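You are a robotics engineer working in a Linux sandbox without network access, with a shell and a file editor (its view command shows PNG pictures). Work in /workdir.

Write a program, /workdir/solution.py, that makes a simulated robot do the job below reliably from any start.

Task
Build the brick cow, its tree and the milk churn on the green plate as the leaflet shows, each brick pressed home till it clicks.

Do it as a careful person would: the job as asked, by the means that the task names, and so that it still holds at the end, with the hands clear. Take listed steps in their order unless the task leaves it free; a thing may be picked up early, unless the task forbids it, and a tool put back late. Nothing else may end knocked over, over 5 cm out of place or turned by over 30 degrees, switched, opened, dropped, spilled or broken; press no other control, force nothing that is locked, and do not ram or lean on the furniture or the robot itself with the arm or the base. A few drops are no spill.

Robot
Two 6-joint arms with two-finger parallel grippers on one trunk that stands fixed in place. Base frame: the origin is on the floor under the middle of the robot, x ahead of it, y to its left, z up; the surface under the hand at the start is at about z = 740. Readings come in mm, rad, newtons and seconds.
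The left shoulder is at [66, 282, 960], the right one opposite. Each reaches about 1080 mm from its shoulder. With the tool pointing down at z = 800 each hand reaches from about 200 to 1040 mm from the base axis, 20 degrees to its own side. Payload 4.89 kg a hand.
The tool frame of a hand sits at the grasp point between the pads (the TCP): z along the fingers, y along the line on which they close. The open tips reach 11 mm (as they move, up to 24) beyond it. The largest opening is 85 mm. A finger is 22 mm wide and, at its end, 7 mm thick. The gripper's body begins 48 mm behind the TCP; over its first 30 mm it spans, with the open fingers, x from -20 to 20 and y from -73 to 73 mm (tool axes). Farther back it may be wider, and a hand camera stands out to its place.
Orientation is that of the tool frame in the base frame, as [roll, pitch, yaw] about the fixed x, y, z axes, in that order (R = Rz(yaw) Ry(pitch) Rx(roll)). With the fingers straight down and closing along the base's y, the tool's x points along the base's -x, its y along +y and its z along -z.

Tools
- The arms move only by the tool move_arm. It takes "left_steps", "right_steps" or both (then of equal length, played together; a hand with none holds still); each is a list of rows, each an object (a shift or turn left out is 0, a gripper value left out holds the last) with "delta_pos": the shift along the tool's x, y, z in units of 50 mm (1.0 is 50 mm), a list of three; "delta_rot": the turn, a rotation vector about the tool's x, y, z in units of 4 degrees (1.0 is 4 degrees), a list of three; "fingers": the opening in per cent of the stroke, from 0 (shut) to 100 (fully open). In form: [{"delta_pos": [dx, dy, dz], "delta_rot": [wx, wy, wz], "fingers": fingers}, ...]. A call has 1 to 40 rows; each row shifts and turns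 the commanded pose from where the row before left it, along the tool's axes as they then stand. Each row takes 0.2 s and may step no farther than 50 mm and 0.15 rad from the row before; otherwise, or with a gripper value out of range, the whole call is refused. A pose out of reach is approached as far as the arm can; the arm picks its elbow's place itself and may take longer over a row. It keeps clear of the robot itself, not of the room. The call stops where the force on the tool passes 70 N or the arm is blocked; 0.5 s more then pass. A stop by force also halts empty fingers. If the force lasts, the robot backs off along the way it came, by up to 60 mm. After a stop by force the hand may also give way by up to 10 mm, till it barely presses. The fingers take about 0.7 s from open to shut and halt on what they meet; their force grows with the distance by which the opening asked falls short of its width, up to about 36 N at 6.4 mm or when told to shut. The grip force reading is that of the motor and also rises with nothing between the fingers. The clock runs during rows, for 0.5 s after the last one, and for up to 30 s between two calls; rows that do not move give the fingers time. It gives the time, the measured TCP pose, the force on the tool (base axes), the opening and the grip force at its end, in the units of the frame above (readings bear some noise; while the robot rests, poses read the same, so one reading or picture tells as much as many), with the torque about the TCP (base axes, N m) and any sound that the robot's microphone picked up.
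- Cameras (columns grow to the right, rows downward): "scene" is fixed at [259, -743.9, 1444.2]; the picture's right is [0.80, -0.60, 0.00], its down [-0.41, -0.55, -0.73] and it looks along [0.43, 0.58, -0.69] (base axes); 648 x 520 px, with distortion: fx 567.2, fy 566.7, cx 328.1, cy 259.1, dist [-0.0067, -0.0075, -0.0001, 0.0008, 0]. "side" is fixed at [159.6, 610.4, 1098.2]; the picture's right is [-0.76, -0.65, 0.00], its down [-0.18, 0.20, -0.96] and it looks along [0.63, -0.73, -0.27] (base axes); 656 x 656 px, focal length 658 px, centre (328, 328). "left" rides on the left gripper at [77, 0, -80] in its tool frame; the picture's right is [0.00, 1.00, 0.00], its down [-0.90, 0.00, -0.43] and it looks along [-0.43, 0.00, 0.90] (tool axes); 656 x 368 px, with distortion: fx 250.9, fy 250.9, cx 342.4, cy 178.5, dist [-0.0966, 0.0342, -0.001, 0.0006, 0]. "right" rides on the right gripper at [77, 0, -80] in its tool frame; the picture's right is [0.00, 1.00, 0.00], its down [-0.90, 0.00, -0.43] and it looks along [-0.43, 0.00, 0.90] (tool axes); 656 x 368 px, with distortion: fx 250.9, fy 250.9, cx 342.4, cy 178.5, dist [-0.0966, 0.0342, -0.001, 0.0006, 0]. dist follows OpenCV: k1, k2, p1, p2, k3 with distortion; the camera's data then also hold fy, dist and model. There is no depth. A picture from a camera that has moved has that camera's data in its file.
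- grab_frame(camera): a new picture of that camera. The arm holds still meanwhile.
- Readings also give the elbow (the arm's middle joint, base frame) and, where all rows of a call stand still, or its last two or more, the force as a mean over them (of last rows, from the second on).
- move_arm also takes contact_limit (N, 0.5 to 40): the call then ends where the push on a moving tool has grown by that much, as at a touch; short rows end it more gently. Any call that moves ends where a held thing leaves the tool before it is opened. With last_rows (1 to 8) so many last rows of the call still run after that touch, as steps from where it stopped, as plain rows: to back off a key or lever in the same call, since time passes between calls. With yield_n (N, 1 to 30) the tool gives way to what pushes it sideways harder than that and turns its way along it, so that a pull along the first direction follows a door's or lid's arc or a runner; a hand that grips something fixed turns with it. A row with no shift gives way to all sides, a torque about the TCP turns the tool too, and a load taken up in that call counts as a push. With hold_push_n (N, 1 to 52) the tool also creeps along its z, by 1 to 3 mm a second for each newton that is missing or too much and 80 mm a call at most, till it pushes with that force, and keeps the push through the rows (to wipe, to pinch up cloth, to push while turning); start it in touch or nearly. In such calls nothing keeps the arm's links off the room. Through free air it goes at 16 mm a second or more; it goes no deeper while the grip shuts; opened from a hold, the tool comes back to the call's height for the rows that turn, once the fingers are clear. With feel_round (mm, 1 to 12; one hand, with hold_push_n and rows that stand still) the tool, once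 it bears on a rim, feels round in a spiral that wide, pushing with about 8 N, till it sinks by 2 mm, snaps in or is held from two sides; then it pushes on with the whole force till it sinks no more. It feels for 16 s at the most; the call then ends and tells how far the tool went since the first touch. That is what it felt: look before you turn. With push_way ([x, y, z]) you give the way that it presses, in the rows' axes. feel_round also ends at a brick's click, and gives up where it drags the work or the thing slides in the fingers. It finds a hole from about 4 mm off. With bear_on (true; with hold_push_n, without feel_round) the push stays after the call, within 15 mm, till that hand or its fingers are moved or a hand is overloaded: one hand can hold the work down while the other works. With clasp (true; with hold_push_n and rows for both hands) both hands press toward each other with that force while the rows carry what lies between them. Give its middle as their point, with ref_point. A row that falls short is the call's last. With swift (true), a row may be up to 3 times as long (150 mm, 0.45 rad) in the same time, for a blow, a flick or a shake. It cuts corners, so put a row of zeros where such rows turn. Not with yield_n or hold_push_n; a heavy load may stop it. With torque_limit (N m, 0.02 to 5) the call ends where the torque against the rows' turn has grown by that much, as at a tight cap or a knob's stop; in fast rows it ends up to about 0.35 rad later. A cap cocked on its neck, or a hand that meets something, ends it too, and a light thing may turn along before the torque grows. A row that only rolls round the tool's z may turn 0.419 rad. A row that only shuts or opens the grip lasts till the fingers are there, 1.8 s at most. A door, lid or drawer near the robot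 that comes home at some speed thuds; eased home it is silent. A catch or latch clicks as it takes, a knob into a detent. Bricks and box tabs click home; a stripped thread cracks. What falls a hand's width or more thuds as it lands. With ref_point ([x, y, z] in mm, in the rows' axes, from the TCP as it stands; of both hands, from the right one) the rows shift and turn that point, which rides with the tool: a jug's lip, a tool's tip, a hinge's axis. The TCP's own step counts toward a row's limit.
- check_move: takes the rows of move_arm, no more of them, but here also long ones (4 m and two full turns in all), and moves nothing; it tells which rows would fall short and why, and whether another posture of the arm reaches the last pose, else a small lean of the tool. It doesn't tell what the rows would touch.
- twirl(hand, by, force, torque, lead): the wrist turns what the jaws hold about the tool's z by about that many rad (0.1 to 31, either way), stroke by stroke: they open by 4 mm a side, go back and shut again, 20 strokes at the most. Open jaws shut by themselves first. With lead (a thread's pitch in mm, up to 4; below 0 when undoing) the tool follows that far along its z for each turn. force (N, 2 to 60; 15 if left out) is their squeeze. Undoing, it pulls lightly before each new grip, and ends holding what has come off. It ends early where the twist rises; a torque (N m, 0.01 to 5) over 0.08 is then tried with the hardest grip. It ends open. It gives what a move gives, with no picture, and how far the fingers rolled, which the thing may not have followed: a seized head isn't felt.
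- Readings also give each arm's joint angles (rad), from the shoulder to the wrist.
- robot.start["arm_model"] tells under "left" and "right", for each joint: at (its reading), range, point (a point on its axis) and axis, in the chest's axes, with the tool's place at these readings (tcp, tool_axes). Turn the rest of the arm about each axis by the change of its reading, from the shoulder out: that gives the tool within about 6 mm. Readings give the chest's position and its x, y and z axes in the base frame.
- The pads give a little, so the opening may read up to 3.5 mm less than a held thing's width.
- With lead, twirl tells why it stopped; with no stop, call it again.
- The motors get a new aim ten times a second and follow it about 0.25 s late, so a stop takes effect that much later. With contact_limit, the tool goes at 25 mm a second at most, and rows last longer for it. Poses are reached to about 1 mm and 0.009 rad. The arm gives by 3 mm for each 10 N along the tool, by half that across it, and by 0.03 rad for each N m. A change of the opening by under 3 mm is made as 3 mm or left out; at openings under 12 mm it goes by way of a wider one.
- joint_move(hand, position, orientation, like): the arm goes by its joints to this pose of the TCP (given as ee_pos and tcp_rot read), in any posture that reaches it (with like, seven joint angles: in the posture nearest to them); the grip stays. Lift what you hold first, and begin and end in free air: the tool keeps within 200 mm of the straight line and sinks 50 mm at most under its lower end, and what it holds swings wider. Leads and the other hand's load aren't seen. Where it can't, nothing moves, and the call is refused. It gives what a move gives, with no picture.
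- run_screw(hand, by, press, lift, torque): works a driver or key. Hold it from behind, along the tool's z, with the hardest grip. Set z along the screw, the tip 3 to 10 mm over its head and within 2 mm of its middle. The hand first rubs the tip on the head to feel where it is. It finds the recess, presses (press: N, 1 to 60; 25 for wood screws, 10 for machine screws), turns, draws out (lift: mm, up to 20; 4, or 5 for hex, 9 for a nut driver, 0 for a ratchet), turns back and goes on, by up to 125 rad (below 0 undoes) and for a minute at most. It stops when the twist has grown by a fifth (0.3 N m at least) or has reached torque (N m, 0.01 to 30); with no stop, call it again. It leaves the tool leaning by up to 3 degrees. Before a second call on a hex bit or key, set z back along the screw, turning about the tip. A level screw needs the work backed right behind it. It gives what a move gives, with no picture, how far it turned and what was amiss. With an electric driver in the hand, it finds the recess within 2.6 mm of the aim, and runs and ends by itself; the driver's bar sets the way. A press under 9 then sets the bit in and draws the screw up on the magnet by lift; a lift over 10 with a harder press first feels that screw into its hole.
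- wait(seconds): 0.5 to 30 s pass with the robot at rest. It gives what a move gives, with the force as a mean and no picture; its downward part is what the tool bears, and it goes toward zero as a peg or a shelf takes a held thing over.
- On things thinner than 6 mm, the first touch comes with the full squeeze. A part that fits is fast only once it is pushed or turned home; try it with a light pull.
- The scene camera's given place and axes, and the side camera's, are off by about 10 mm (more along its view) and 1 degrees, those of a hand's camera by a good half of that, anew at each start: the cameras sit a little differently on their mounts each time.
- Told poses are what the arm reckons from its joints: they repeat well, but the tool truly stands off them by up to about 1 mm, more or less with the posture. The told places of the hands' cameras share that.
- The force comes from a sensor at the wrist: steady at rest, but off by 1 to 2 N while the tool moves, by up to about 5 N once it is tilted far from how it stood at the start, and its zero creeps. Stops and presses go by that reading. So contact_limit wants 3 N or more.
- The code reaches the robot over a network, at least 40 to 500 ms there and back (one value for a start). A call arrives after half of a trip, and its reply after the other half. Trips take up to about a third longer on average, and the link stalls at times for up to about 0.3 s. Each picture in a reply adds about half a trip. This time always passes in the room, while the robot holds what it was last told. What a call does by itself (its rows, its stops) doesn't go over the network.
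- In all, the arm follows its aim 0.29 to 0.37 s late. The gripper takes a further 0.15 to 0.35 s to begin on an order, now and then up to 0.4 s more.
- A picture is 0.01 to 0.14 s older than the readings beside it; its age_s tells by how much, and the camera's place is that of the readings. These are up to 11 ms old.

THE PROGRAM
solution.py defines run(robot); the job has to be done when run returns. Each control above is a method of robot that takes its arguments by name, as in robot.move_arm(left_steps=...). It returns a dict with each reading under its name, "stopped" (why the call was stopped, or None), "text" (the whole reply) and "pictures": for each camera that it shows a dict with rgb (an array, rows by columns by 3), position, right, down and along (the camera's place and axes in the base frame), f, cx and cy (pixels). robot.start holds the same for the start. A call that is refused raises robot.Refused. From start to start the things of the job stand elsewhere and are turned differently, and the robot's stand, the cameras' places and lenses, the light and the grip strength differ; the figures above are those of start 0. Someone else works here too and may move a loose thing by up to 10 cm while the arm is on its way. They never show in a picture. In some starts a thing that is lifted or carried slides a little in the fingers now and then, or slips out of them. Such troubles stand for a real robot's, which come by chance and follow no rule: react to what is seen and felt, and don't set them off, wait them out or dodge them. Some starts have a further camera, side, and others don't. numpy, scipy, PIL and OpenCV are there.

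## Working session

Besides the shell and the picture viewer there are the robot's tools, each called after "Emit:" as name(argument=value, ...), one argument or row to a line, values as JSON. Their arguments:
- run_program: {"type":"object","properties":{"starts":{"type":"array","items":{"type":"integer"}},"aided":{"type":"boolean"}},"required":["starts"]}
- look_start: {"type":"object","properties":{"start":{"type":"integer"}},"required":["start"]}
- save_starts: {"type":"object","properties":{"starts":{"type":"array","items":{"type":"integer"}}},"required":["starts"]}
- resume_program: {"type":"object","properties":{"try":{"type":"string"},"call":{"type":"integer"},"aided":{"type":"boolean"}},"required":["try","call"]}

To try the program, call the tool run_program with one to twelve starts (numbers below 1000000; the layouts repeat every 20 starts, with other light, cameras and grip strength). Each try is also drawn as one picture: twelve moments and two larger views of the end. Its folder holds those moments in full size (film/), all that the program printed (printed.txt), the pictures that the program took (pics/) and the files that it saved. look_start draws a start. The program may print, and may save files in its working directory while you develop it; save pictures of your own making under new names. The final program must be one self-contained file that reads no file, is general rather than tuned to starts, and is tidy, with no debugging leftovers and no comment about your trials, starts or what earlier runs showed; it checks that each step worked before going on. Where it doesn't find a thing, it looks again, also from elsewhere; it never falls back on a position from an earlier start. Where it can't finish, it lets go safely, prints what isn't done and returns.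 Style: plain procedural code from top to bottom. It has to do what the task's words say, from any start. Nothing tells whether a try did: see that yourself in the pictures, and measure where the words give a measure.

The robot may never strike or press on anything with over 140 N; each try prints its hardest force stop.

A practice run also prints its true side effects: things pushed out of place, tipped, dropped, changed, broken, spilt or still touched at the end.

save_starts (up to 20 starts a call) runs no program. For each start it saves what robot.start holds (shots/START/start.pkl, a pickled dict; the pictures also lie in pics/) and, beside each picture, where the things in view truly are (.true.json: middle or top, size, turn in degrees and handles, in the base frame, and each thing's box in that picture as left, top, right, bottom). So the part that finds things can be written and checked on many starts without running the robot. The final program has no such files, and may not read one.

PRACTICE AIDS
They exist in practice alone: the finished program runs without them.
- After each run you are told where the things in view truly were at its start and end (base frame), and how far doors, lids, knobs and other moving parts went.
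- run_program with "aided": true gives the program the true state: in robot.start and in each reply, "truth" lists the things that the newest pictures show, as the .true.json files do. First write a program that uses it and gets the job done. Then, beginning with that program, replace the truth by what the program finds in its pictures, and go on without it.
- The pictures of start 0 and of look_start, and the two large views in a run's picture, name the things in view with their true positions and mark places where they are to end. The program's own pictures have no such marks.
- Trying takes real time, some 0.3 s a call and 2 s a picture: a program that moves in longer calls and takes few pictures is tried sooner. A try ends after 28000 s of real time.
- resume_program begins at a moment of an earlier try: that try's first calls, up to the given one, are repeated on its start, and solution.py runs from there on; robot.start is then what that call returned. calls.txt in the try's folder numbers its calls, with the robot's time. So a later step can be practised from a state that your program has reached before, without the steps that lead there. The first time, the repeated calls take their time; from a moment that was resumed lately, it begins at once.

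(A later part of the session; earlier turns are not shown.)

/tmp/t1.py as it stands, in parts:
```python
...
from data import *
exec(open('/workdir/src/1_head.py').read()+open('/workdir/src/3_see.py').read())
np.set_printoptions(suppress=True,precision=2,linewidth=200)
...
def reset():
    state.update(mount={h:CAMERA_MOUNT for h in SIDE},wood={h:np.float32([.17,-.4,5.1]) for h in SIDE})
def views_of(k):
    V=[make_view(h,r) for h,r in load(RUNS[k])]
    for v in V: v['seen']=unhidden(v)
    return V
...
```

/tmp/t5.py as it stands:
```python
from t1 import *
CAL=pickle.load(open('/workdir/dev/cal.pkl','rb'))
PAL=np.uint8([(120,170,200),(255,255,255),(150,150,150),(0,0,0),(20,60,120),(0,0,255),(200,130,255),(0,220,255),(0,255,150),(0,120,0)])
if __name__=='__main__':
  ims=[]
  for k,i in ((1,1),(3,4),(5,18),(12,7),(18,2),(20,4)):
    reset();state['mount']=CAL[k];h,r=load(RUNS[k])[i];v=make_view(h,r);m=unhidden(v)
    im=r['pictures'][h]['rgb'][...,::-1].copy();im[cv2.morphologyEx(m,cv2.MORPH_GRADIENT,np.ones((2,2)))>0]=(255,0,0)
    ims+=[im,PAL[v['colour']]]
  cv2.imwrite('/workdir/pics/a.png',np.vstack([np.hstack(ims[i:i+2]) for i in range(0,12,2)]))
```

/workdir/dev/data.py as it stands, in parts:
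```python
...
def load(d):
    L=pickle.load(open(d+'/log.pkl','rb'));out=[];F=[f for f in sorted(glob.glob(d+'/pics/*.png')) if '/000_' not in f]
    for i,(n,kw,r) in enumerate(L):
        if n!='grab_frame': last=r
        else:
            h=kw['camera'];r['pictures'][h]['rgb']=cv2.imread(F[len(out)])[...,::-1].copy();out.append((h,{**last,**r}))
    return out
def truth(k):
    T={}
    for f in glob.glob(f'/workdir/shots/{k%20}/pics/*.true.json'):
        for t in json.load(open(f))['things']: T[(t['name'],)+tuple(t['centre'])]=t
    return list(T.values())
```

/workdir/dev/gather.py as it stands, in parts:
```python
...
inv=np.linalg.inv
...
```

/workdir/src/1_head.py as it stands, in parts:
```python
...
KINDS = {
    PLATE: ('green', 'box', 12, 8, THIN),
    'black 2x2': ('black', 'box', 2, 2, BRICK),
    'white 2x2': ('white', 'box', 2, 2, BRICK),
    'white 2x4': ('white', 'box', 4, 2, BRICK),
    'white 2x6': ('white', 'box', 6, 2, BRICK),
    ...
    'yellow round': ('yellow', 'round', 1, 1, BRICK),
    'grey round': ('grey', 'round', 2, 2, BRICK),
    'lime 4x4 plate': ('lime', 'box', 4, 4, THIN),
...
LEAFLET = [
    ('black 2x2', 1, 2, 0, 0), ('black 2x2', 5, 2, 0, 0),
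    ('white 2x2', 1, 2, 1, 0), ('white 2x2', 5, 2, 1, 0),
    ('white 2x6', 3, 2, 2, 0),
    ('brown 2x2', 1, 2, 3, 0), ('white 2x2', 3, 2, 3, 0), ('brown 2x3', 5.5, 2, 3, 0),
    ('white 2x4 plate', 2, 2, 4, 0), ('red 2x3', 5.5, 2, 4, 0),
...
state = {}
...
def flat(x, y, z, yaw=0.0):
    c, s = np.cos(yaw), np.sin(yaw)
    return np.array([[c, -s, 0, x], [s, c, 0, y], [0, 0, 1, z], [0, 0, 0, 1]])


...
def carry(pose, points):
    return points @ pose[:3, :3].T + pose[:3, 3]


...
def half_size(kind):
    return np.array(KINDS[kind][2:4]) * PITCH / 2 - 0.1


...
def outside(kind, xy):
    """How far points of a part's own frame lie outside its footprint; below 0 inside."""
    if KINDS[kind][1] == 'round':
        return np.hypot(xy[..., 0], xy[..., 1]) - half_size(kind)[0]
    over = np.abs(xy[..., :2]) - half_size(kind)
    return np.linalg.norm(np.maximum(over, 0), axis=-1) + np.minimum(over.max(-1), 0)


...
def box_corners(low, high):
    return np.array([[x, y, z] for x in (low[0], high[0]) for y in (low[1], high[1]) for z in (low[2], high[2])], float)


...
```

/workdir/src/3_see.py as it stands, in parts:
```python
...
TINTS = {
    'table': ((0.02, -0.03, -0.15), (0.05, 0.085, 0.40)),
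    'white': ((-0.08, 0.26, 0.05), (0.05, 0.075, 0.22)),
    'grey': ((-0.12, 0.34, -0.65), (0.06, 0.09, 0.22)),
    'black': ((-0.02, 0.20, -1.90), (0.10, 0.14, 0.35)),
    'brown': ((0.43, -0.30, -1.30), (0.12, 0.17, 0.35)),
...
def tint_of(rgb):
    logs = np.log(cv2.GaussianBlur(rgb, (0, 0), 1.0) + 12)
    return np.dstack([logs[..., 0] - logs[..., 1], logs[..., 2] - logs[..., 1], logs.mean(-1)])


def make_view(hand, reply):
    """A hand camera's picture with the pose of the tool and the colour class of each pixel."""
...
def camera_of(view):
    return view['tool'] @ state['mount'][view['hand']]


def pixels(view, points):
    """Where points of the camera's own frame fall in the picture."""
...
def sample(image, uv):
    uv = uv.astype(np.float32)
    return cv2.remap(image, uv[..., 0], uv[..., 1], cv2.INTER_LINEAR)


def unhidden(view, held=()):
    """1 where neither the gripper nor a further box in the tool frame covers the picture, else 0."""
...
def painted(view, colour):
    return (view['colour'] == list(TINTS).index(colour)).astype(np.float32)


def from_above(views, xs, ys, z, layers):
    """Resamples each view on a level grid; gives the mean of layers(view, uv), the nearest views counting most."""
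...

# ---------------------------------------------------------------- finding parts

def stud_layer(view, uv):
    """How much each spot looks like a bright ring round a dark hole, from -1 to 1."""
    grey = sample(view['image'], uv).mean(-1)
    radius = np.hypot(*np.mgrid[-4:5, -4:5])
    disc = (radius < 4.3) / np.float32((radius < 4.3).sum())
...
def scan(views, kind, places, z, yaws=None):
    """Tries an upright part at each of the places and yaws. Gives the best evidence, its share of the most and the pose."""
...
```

View /workdir/pics/a.png

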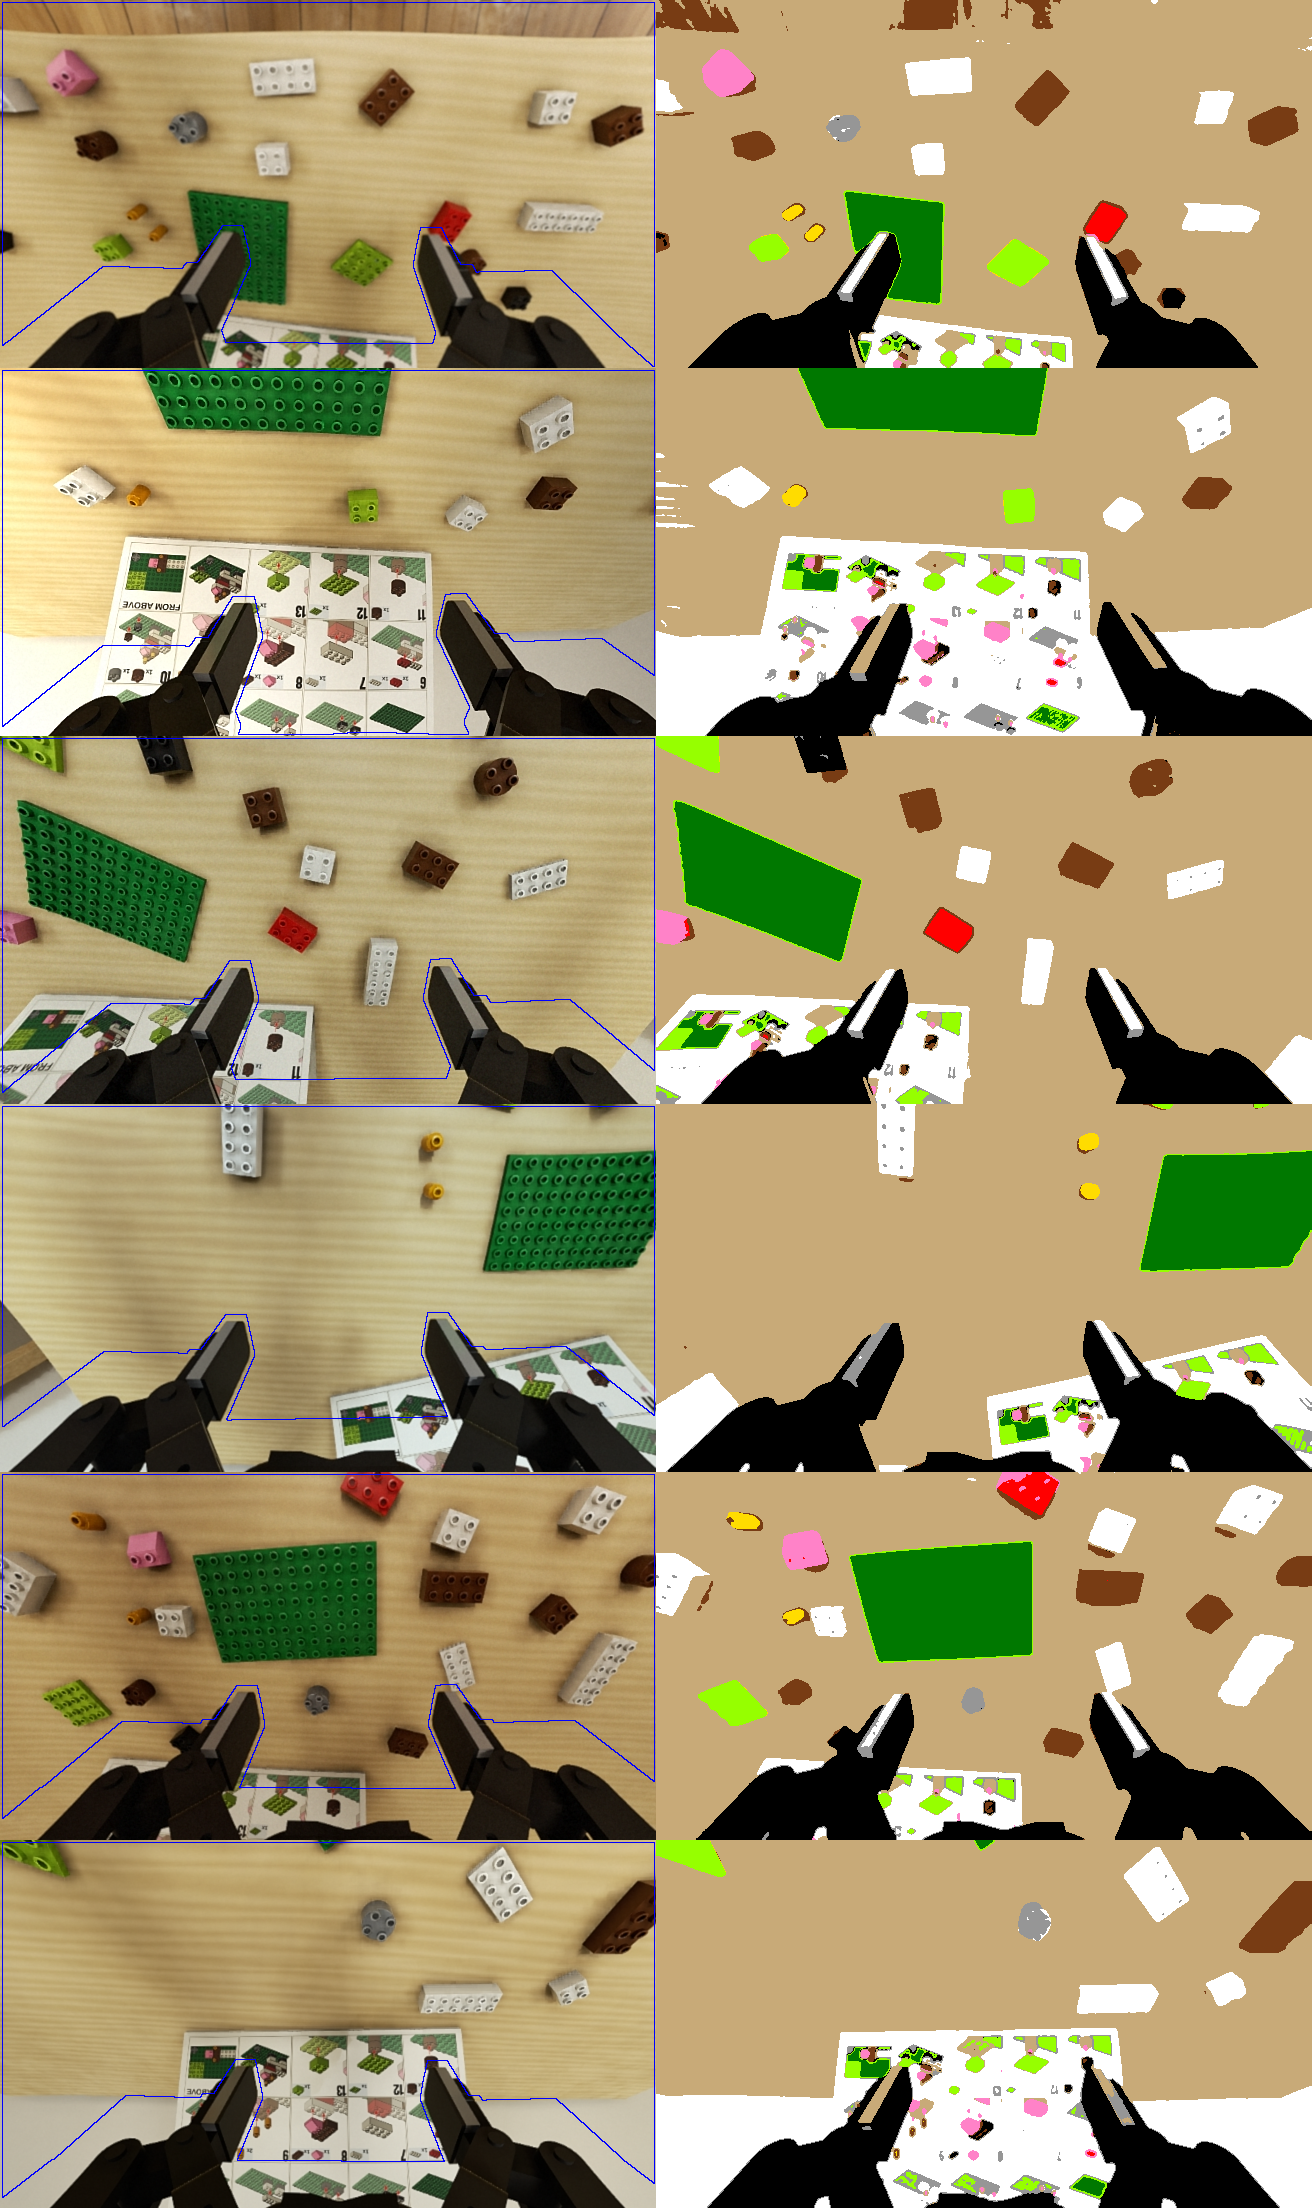

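```bash
cd /tmp && cat > t6.py <<'E'
from t5 import *
import matplotlib
E
cat > t6.py <<'E'
from t5 import *
TB=[];WB=[]
for k in sorted(RUNS):
    reset();state['mount']=CAL[k];T=truth(k)
    C=np.array([t['centre'][:2] for t in T]);hull=cv2.convexHull(C.astype(np.float32))
    G=np.stack(np.meshgrid(np.arange(400,1000,6.),np.arange(-700,500,6.)),-1).reshape(-1,2)
    G=G[[cv2.pointPolygonTest(hull,tuple(g),True)>-15 for g in G]]
    for t in T: G=G[np.linalg.norm(G-t['centre'][:2],axis=1)>np.hypot(*t['size'][:2])/2+25]
    W=np.vstack([carry(flat(*t['centre'][:2],740+(19.2 if t['size'][2]>20 else 6.4),np.radians(t['yaw'])),np.array([[x,y,0] for x in np.arange(-t['size'][0]/2+3,t['size'][0]/2-2,3) for y in range(-12,13,3)])) for t in T if 'white' in t['name']])
    for h,r in load(RUNS[k])[:25]:
        v=make_view(h,r);m=unhidden(v);ti=tint_of(r['pictures'][h]['rgb'].astype(np.float32));ab=ti[...,2].copy();ti-=state['wood'][h];ti=np.dstack([ti,ab])
        for P,O in ((np.c_[G,np.full(len(G),740)],TB),(W,WB)):
            c=camera_of(v);uv=pixels(v,carry(inv(c),P))[None];ok=(sample(m,uv)[0]>.99)&((c[2,3]-P[:,2])/np.linalg.norm(P-c[:3,3],axis=1)>.72)
            O.append(sample(ti,uv)[0][ok])
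TB=np.vstack(TB);WB=np.vstack(WB);TB=TB[(abs(TB[:,0])<.25)&(abs(TB[:,1])<.35)]
for c,rng in ((2,np.arange(-1.2,.6,.15)),(3,np.arange(4.4,5.6,.1))):
  for l in rng:
    a=TB[abs(TB[:,c]-l)<.06];b=WB[abs(WB[:,c]-l)<.06]
    print(round(l,2),len(a),np.percentile(a[:,1],[1,50,99]) if len(a)>20 else '',np.median(a[:,0]).round(2) if len(a) else '',len(b),np.percentile(b[:,1],[2,50,98]) if len(b)>20 else '',np.median(b[:,0]).round(2) if len(b) else '')
E
python3 t6.py
```

```text
-1.2 39 [-0.31 -0.22  0.28] 0.22 1  -0.06
-1.05 79 [-0.32 -0.18  0.31] 0.19 1  -0.05
-0.9 154 [-0.24 -0.12  0.3 ] 0.13 5  -0.07
-0.75 273 [-0.33 -0.09  0.3 ] 0.08 24 [0.15 0.19 0.25] -0.06
-0.6 455 [-0.34 -0.07  0.3 ] 0.06 48 [0.17 0.22 0.26] -0.07
-0.45 968 [-0.33 -0.08  0.31] 0.06 136 [0.18 0.22 0.27] -0.07
-0.3 2798 [-0.27 -0.08  0.27] 0.06 481 [0.17 0.22 0.27] -0.07
-0.15 21194 [-0.11 -0.05  0.05] 0.03 1352 [0.17 0.23 0.28] -0.07
-0.0 61875 [-0.05 -0.    0.05] 0.0 5450 [0.19 0.24 0.28] -0.08
0.15 1645 [0.01 0.06 0.1 ] -0.03 15886 [0.21 0.26 0.3 ] -0.09
0.3 0   1711 [0.26 0.31 0.33] -0.11
0.45 0   0  
4.4 245 [-0.31 -0.08  0.3 ] 0.09 22 [0.16 0.22 0.26] -0.08
4.5 363 [-0.32 -0.07  0.3 ] 0.06 38 [0.17 0.22 0.26] -0.08
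4.6 666 [-0.33 -0.07  0.31] 0.07 69 [0.16 0.22 0.27] -0.07
4.7 1157 [-0.32 -0.07  0.31] 0.07 163 [0.19 0.23 0.27] -0.07
4.8 2488 [-0.31 -0.06  0.3 ] 0.06 331 [0.18 0.23 0.27] -0.08
4.9 7119 [-0.19 -0.05  0.17] 0.04 709 [0.18 0.23 0.28] -0.08
5.0 21764 [-0.12 -0.03  0.03] 0.02 1523 [0.18 0.24 0.29] -0.08
5.1 39965 [-0.1  -0.02  0.06] 0.01 3533 [0.19 0.25 0.29] -0.08
5.2 40606 [-0.08 -0.    0.07] -0.0 8256 [0.2  0.25 0.3 ] -0.09
5.3 12833 [-0.06  0.02  0.08] -0.01 13363 [0.2  0.26 0.31] -0.09
5.4 650 [-0.02  0.04  0.1 ] -0.01 7908 [0.2  0.26 0.32] -0.09
5.5 3  -0.03 1038 [0.22 0.26 0.33] -0.09
```

```bash
cd /workdir && python3 - <<'E'
s=open('src/1_head.py').read()
s=s.replace("('white', 'box'","('pale', 'box'").replace("('grey', 'round'","('pale', 'round'")
open('src/1_head.py','w').write(s)
s=open('src/3_see.py').read()
s=s.replace("""    'table': ((0.02, -0.03, -0.15), (0.05, 0.085, 0.40)),
    'white': ((-0.08, 0.26, 0.05), (0.05, 0.075, 0.22)),
    'grey': ((-0.12, 0.34, -0.65), (0.06, 0.09, 0.22)),
""","""    'table': ((0.02, -0.02, -0.15), (0.07, 0.085, 0.45)),
    'pale': ((-0.09, 0.29, -0.15), (0.07, 0.08, 0.45)),
""")
s+='''
def colour_layers(view, uv):
    return np.dstack([sample(painted(view, colour), uv) for colour in TINTS])


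def colour_map(views):
    """The colour that most views give to each cell of the table's grid; -1 where none sees it."""
    shares, weights = from_above(views, GRID_X, GRID_Y, state['table'] + 12, colour_layers)
    return np.where(weights > 0, shares.argmax(-1), -1)


def leaflet_foot(colours):
    """For each y of the grid, the x at which a sheet or a wall, too big to be a brick, begins."""
    pale = cv2.morphologyEx(np.uint8(colours == list(TINTS).index('pale')), cv2.MORPH_CLOSE, np.ones((3, 3)))
    cv2.drawContours(pale, cv2.findContours(pale, cv2.RETR_EXTERNAL, cv2.CHAIN_APPROX_SIMPLE)[0], -1, 1, -1)
    sheets = cv2.morphologyEx(pale, cv2.MORPH_OPEN, np.ones((27, 27)), borderValue=0)
    sheets &= np.maximum.accumulate(colours == 0, axis=0)
    return np.where(sheets.any(0), GRID_X[sheets.argmax(0)], 2 * GRID_X[-1])


def patches(mask, least):
    """The cells of each connected patch of the grid that covers at least so many square mm."""
    count, labels, stats, _ = cv2.connectedComponentsWithStats(np.uint8(mask))
    return [np.c_[GRID_X[i], GRID_Y[j]] for k in range(1, count) if 4 * stats[k, 4] >= least
            for i, j in [np.nonzero(labels == k)]]


def middles(kind, cells):
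    """The spots, 1 mm apart, that lie deep enough in a patch to be the middle of such a part."""
    low = cells.min(0) - 2
    mask = np.zeros(np.int32(cells.max(0) - low + 4), np.uint8)
    mask[tuple(np.int32(cells - low).T)] = 1
    mask = cv2.morphologyEx(cv2.dilate(mask, np.ones((3, 3))), cv2.MORPH_CLOSE, np.ones((7, 7)), borderValue=0)
    return low + np.argwhere(cv2.distanceTransform(mask, cv2.DIST_L2, 3) > 0.6 * half_size(kind).min())


def parts_in(views, colour, cells):
    """Explains a patch of one colour by the parts that fit it best. Gives them and the cells left over."""
    parts = []
    while len(cells) > 30:
        tries = [(*scan(views, kind, places, state['table']), kind) for kind in KINDS if KINDS[kind][0] == colour
                 for places in [middles(kind, cells)] if len(places)]
        tries.sort(key=lambda found: -found[0])
        DEBUG.append((cells.mean(0), [(t[3], round(t[0], 1), round(t[1], 2)) for t in tries]))
        if not tries or tries[0][1] < 0.3:
            break
        _, share, pose, kind = tries[0]
        parts.append({'kind': kind, 'pose': pose, 'share': share})
        cells = cells[outside(kind, carry(inv(pose), np.c_[cells, 0 * cells[:, 0]])) > 6]
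    return parts, cells
'''
s=s.replace("# ---------------------------------------------------------------- finding parts\n","# ---------------------------------------------------------------- finding parts\n\nGRID_X, GRID_Y = np.arange(280.0, 1200, 2), np.arange(-850.0, 850, 2)\nDEBUG = []\n\n")
open('src/3_see.py','w').write(s)
E
cat > /tmp/t7.py <<'E'
from t5 import *
PAL=np.uint8([(120,170,200),(255,255,255),(0,0,0),(20,60,120),(0,0,255),(200,130,255),(0,220,255),(0,255,150),(0,120,0),(90,90,90)])
ims=[]
from collections import Counter
need=Counter(l[0] for l in LEAFLET)
for k in sorted(RUNS):
    reset();state['mount']=CAL[k];state['table']=739.6;V=views_of(k)[:25];t0=time.time()
    cm=colour_map(V);foot=leaflet_foot(cm);t1=time.time()
    im=PAL[cm];P=[];DEBUG.clear()
    for j,f in enumerate(foot):
        if f<1200: im[int((f-280)/2),j]=(255,0,0)
    for c,colour in enumerate(TINTS):
        if colour in('table','green'):continue
        m=cv2.morphologyEx(np.uint8((cm==c)&(GRID_X[:,None]<foot-5)),cv2.MORPH_OPEN,np.ones((4,4)))
        for cells in patches(m,120):
            if len(cells)>2500: continue
            p,rest=parts_in(V,colour,cells);P+=p
    for p in P:
        q=carry(p['pose'],box_corners(np.r_[-half_size(p['kind']),0],np.r_[half_size(p['kind']),0]))[[0,2,6,4],:2]
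        cv2.polylines(im,[np.int32((q-[280,-850])[:,::-1]/2)],True,(255,0,255))
    ims.append(im[:440,40:780])
    got=Counter(p['kind'] for p in P)
    print(k,round(t1-t0,1),round(time.time()-t1,1),'missing',dict(need-got),'extra',dict(got-need),'low',[(p['kind'],round(p['share'],2)) for p in sorted(P,key=lambda p:p['share'])[:3]])
    print('   close',[(d[0].round(),d[1][:2]) for d in DEBUG if len(d[1])>1 and d[1][0][2]>.3 and d[1][1][1]>.75*d[1][0][1]])
    print('   best reject',max([(d[1][0][2],d[1][0][0]) for d in DEBUG if d[1] and d[1][0][2]<.3],default=None))
cv2.imwrite('/workdir/pics/a.png',np.vstack([np.hstack(ims[i:i+2]) for i in range(0,10,2)]))
E
cd /tmp && python3 t7.py 2>&1 | sed 's/np.float[0-9]*//g'
```

```text
1 1.2 5.9 missing {} extra {} low [('grey round', (0.5)), ('lime 2x2', (0.6)), ('brown 2x3', (0.65))]
   close [(array([568., 210.]), [('brown 2x2', (8.2), (0.74)), ('brown round', (6.5), (0.65))]), (array([ 596., -379.]), [('brown round', (7.1), (0.71)), ('brown 2x2', (5.7), (0.52))]), (array([765.,  90.]), [('brown round', (6.6), (0.66)), ('brown 2x2', (5.2), (0.47))])]
   best reject ((0.09), 'brown 2x3')
2 1.1 6.3 missing {} extra {} low [('black 2x2', (0.58)), ('pink slope', (0.6)), ('brown 2x3', (0.6))]
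   close [(array([502., 335.]), [('white 2x2', (8.7), (0.79)), ('grey round', (6.6), (0.66))]), (array([523., 263.]), [('grey round', (6.8), (0.68)), ('white 2x2', (5.8), (0.53))]), (array([774., -87.]), [('white 2x2', (8.6), (0.78)), ('grey round', (6.6), (0.66))]), (array([491.,  51.]), [('brown 2x3', (9.5), (0.6)), ('brown 2x4', (8.1), (0.39))]), (array([624.,  21.]), [('brown round', (7.2), (0.72)), ('brown 2x2', (6.1), (0.55))]), (array([652., 282.]), [('brown 2x2', (6.7), (0.61)), ('brown 2x3', (6.4), (0.41))]), (array([ 703., -581.]), [('brown round', (7.6), (0.76)), ('brown 2x2', (6.0), (0.54))])]
   best reject ((0.2), 'brown 2x3')
3 1.2 4.0 missing {'brown 2x2': 1} extra {'brown 2x3': 1} low [('brown 2x3', (0.44)), ('yellow round', (0.57)), ('brown 2x4', (0.57))]
   close [(array([735., 219.]), [('grey round', (5.9), (0.59)), ('white 2x2', (4.6), (0.41))]), (array([819.,  86.]), [('white 2x2', (8.0), (0.73)), ('grey round', (6.1), (0.61))]), (array([ 880., -375.]), [('white 2x2', (7.7), (0.7)), ('grey round', (6.1), (0.61))]), (array([924.,  50.]), [('white 2x2', (7.2), (0.65)), ('grey round', (5.5), (0.55))]), (array([629., 331.]), [('brown round', (6.3), (0.63)), ('brown 2x2', (5.0), (0.45))]), (array([638.,  48.]), [('brown 2x3', (9.9), (0.63)), ('brown 2x4', (9.0), (0.44))]), (array([ 720., -469.]), [('brown round', (6.9), (0.69)), ('brown 2x2', (5.8), (0.52))]), (array([737., 318.]), [('brown 2x4', (11.9), (0.57)), ('brown 2x3', (9.6), (0.61))]), (array([894., 139.]), [('brown 2x3', (7.0), (0.44)), ('brown 2x2', (6.8), (0.61))])]
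   best reject ((0.06), 'lime 2x2')
5 1.2 5.5 missing {} extra {} low [('pink slope', (0.58)), ('red 2x3', (0.69)), ('brown round', (0.7))]
   close [(array([617.,   9.]), [('grey round', (7.2), (0.73)), ('white 2x2', (5.9), (0.53))]), (array([673., 288.]), [('white 2x2', (9.1), (0.82)), ('grey round', (7.0), (0.7))]), (array([817., 128.]), [('white 2x2', (8.9), (0.8)), ('grey round', (6.8), (0.68))]), (array([ 693., -231.]), [('brown round', (7.1), (0.71)), ('brown 2x2', (5.9), (0.53))]), (array([734., 300.]), [('brown round', (7.0), (0.7)), ('brown 2x2', (5.6), (0.51))]), (array([760.,  80.]), [('brown 2x2', (7.9), (0.71)), ('brown round', (6.5), (0.65))]), (array([819., 247.]), [('brown 2x3', (12.1), (0.76)), ('brown 2x4', (10.7), (0.52))])]
   best reject ((0.24), 'brown 2x3')
7 1.1 5.4 missing {} extra {} low [('brown 2x2', (0.53)), ('grey round', (0.55)), ('yellow round', (0.57))]
   close [(array([664., 307.]), [('white 2x2', (8.1), (0.74)), ('grey round', (6.6), (0.66))]), (array([729., -56.]), [('grey round', (5.5), (0.55)), ('white 2x2', (4.3), (0.39))]), (array([454.,  35.]), [('brown round', (5.8), (0.58)), ('brown 2x2', (4.8), (0.43))]), (array([501., 233.]), [('brown 2x3', (12.1), (0.76)), ('brown 2x4', (9.3), (0.45))]), (array([581., 331.]), [('brown 2x4', (14.4), (0.7)), ('brown 2x3', (11.3), (0.72))]), (array([ 692., -360.]), [('brown round', (6.9), (0.69)), ('brown 2x2', (5.4), (0.49))]), (array([698.,   9.]), [('brown 2x2', (5.9), (0.53)), ('brown round', (4.5), (0.45))])]
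   best reject ((0.15), 'white 2x6')
9 1.2 5.9 missing {} extra {} low [('grey round', (0.58)), ('brown round', (0.61)), ('pink slope', (0.63))]
   close [(array([701., 257.]), [('grey round', (5.8), (0.58)), ('white 2x2', (4.9), (0.44))]), (array([823., 436.]), [('white 2x2', (8.5), (0.77)), ('grey round', (6.4), (0.64))]), (array([604., 251.]), [('brown round', (6.1), (0.61)), ('brown 2x2', (5.0), (0.45))]), (array([632., 168.]), [('brown 2x2', (7.7), (0.7)), ('brown round', (5.8), (0.58))]), (array([ 719., -405.]), [('brown round', (6.4), (0.64)), ('brown 2x2', (5.2), (0.47))])]
   best reject ((0.21), 'brown round')
12 1.2 5.0 missing {} extra {} low [('yellow round', (0.42)), ('black 2x2', (0.66)), ('black 2x2', (0.66))]
   close [(array([453., -46.]), [('grey round', (6.8), (0.68)), ('white 2x2', (5.7), (0.52))]), (array([754., 141.]), [('white 2x2', (7.6), (0.69)), ('grey round', (5.8), (0.59))]), (array([ 474., -168.]), [('brown round', (6.8), (0.69)), ('brown 2x2', (5.2), (0.47))]), (array([507., 453.]), [('brown 2x4', (14.3), (0.69)), ('brown 2x3', (11.1), (0.7))]), (array([569., 193.]), [('brown 2x2', (7.5), (0.68)), ('brown round', (5.9), (0.59))]), (array([781., 312.]), [('brown round', (6.7), (0.67)), ('brown 2x2', (5.7), (0.52))])]
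   best reject ((0.1), 'brown round')
14 1.1 5.0 missing {} extra {} low [('pink slope', (0.63)), ('grey round', (0.64)), ('yellow round', (0.66))]
   close [(array([483., 432.]), [('white 2x2', (8.6), (0.78)), ('grey round', (6.5), (0.66))]), (array([522., 374.]), [('white 2x2', (9.8), (0.88)), ('grey round', (7.4), (0.74))]), (array([ 554., -316.]), [('white 2x2', (9.5), (0.86)), ('grey round', (7.3), (0.73))]), (array([596., 365.]), [('grey round', (6.4), (0.64)), ('white 2x2', (4.9), (0.44))]), (array([424., 209.]), [('brown round', (7.7), (0.77)), ('brown 2x2', (6.4), (0.58))]), (array([501., 233.]), [('brown 2x3', (10.7), (0.68)), ('brown 2x4', (8.7), (0.42))]), (array([573., 241.]), [('brown 2x2', (7.8), (0.71)), ('brown round', (6.1), (0.61))]), (array([707., -12.]), [('brown round', (7.3), (0.73)), ('brown 2x2', (6.0), (0.55))])]
   best reject ((0.14), 'grey round')
18 1.1 5.6 missing {} extra {} low [('black 2x2', (0.53)), ('brown 2x3', (0.57)), ('brown 2x2', (0.65))]
   close [(array([613., 140.]), [('white 2x2', (8.3), (0.75)), ('grey round', (6.4), (0.64))]), (array([633.,   9.]), [('white 2x2', (8.5), (0.77)), ('grey round', (6.6), (0.66))]), (array([ 832., -135.]), [('grey round', (6.8), (0.68)), ('white 2x2', (5.7), (0.51))]), (array([670., 226.]), [('brown round', (7.6), (0.77)), ('brown 2x2', (6.3), (0.57))]), (array([717., 142.]), [('brown 2x2', (7.2), (0.65)), ('brown round', (5.5), (0.55))]), (array([ 824., -377.]), [('brown round', (7.3), (0.73)), ('brown 2x2', (6.1), (0.56))]), (array([909.,  -9.]), [('brown 2x3', (9.0), (0.57)), ('brown 2x4', (7.8), (0.38))])]
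   best reject ((0.12), 'brown 2x2')
20 1.1 4.3 missing {} extra {} low [('white 2x6', (0.47)), ('black 2x2', (0.53)), ('brown round', (0.56))]
   close [(array([ 665., -341.]), [('white 2x4', (15.3), (0.74)), ('white 2x6', (11.7), (0.39))]), (array([839., -64.]), [('grey round', (6.3), (0.63)), ('white 2x2', (5.6), (0.51))]), (array([939.,  50.]), [('white 2x6', (14.1), (0.47)), ('white 2x4', (10.8), (0.53))]), (array([708., 138.]), [('brown round', (6.1), (0.61)), ('brown 2x2', (4.6), (0.41))]), (array([731.,  48.]), [('brown 2x2', (7.5), (0.68)), ('brown round', (6.1), (0.61))])]
   best reject ((0.06), 'brown 2x3')
```

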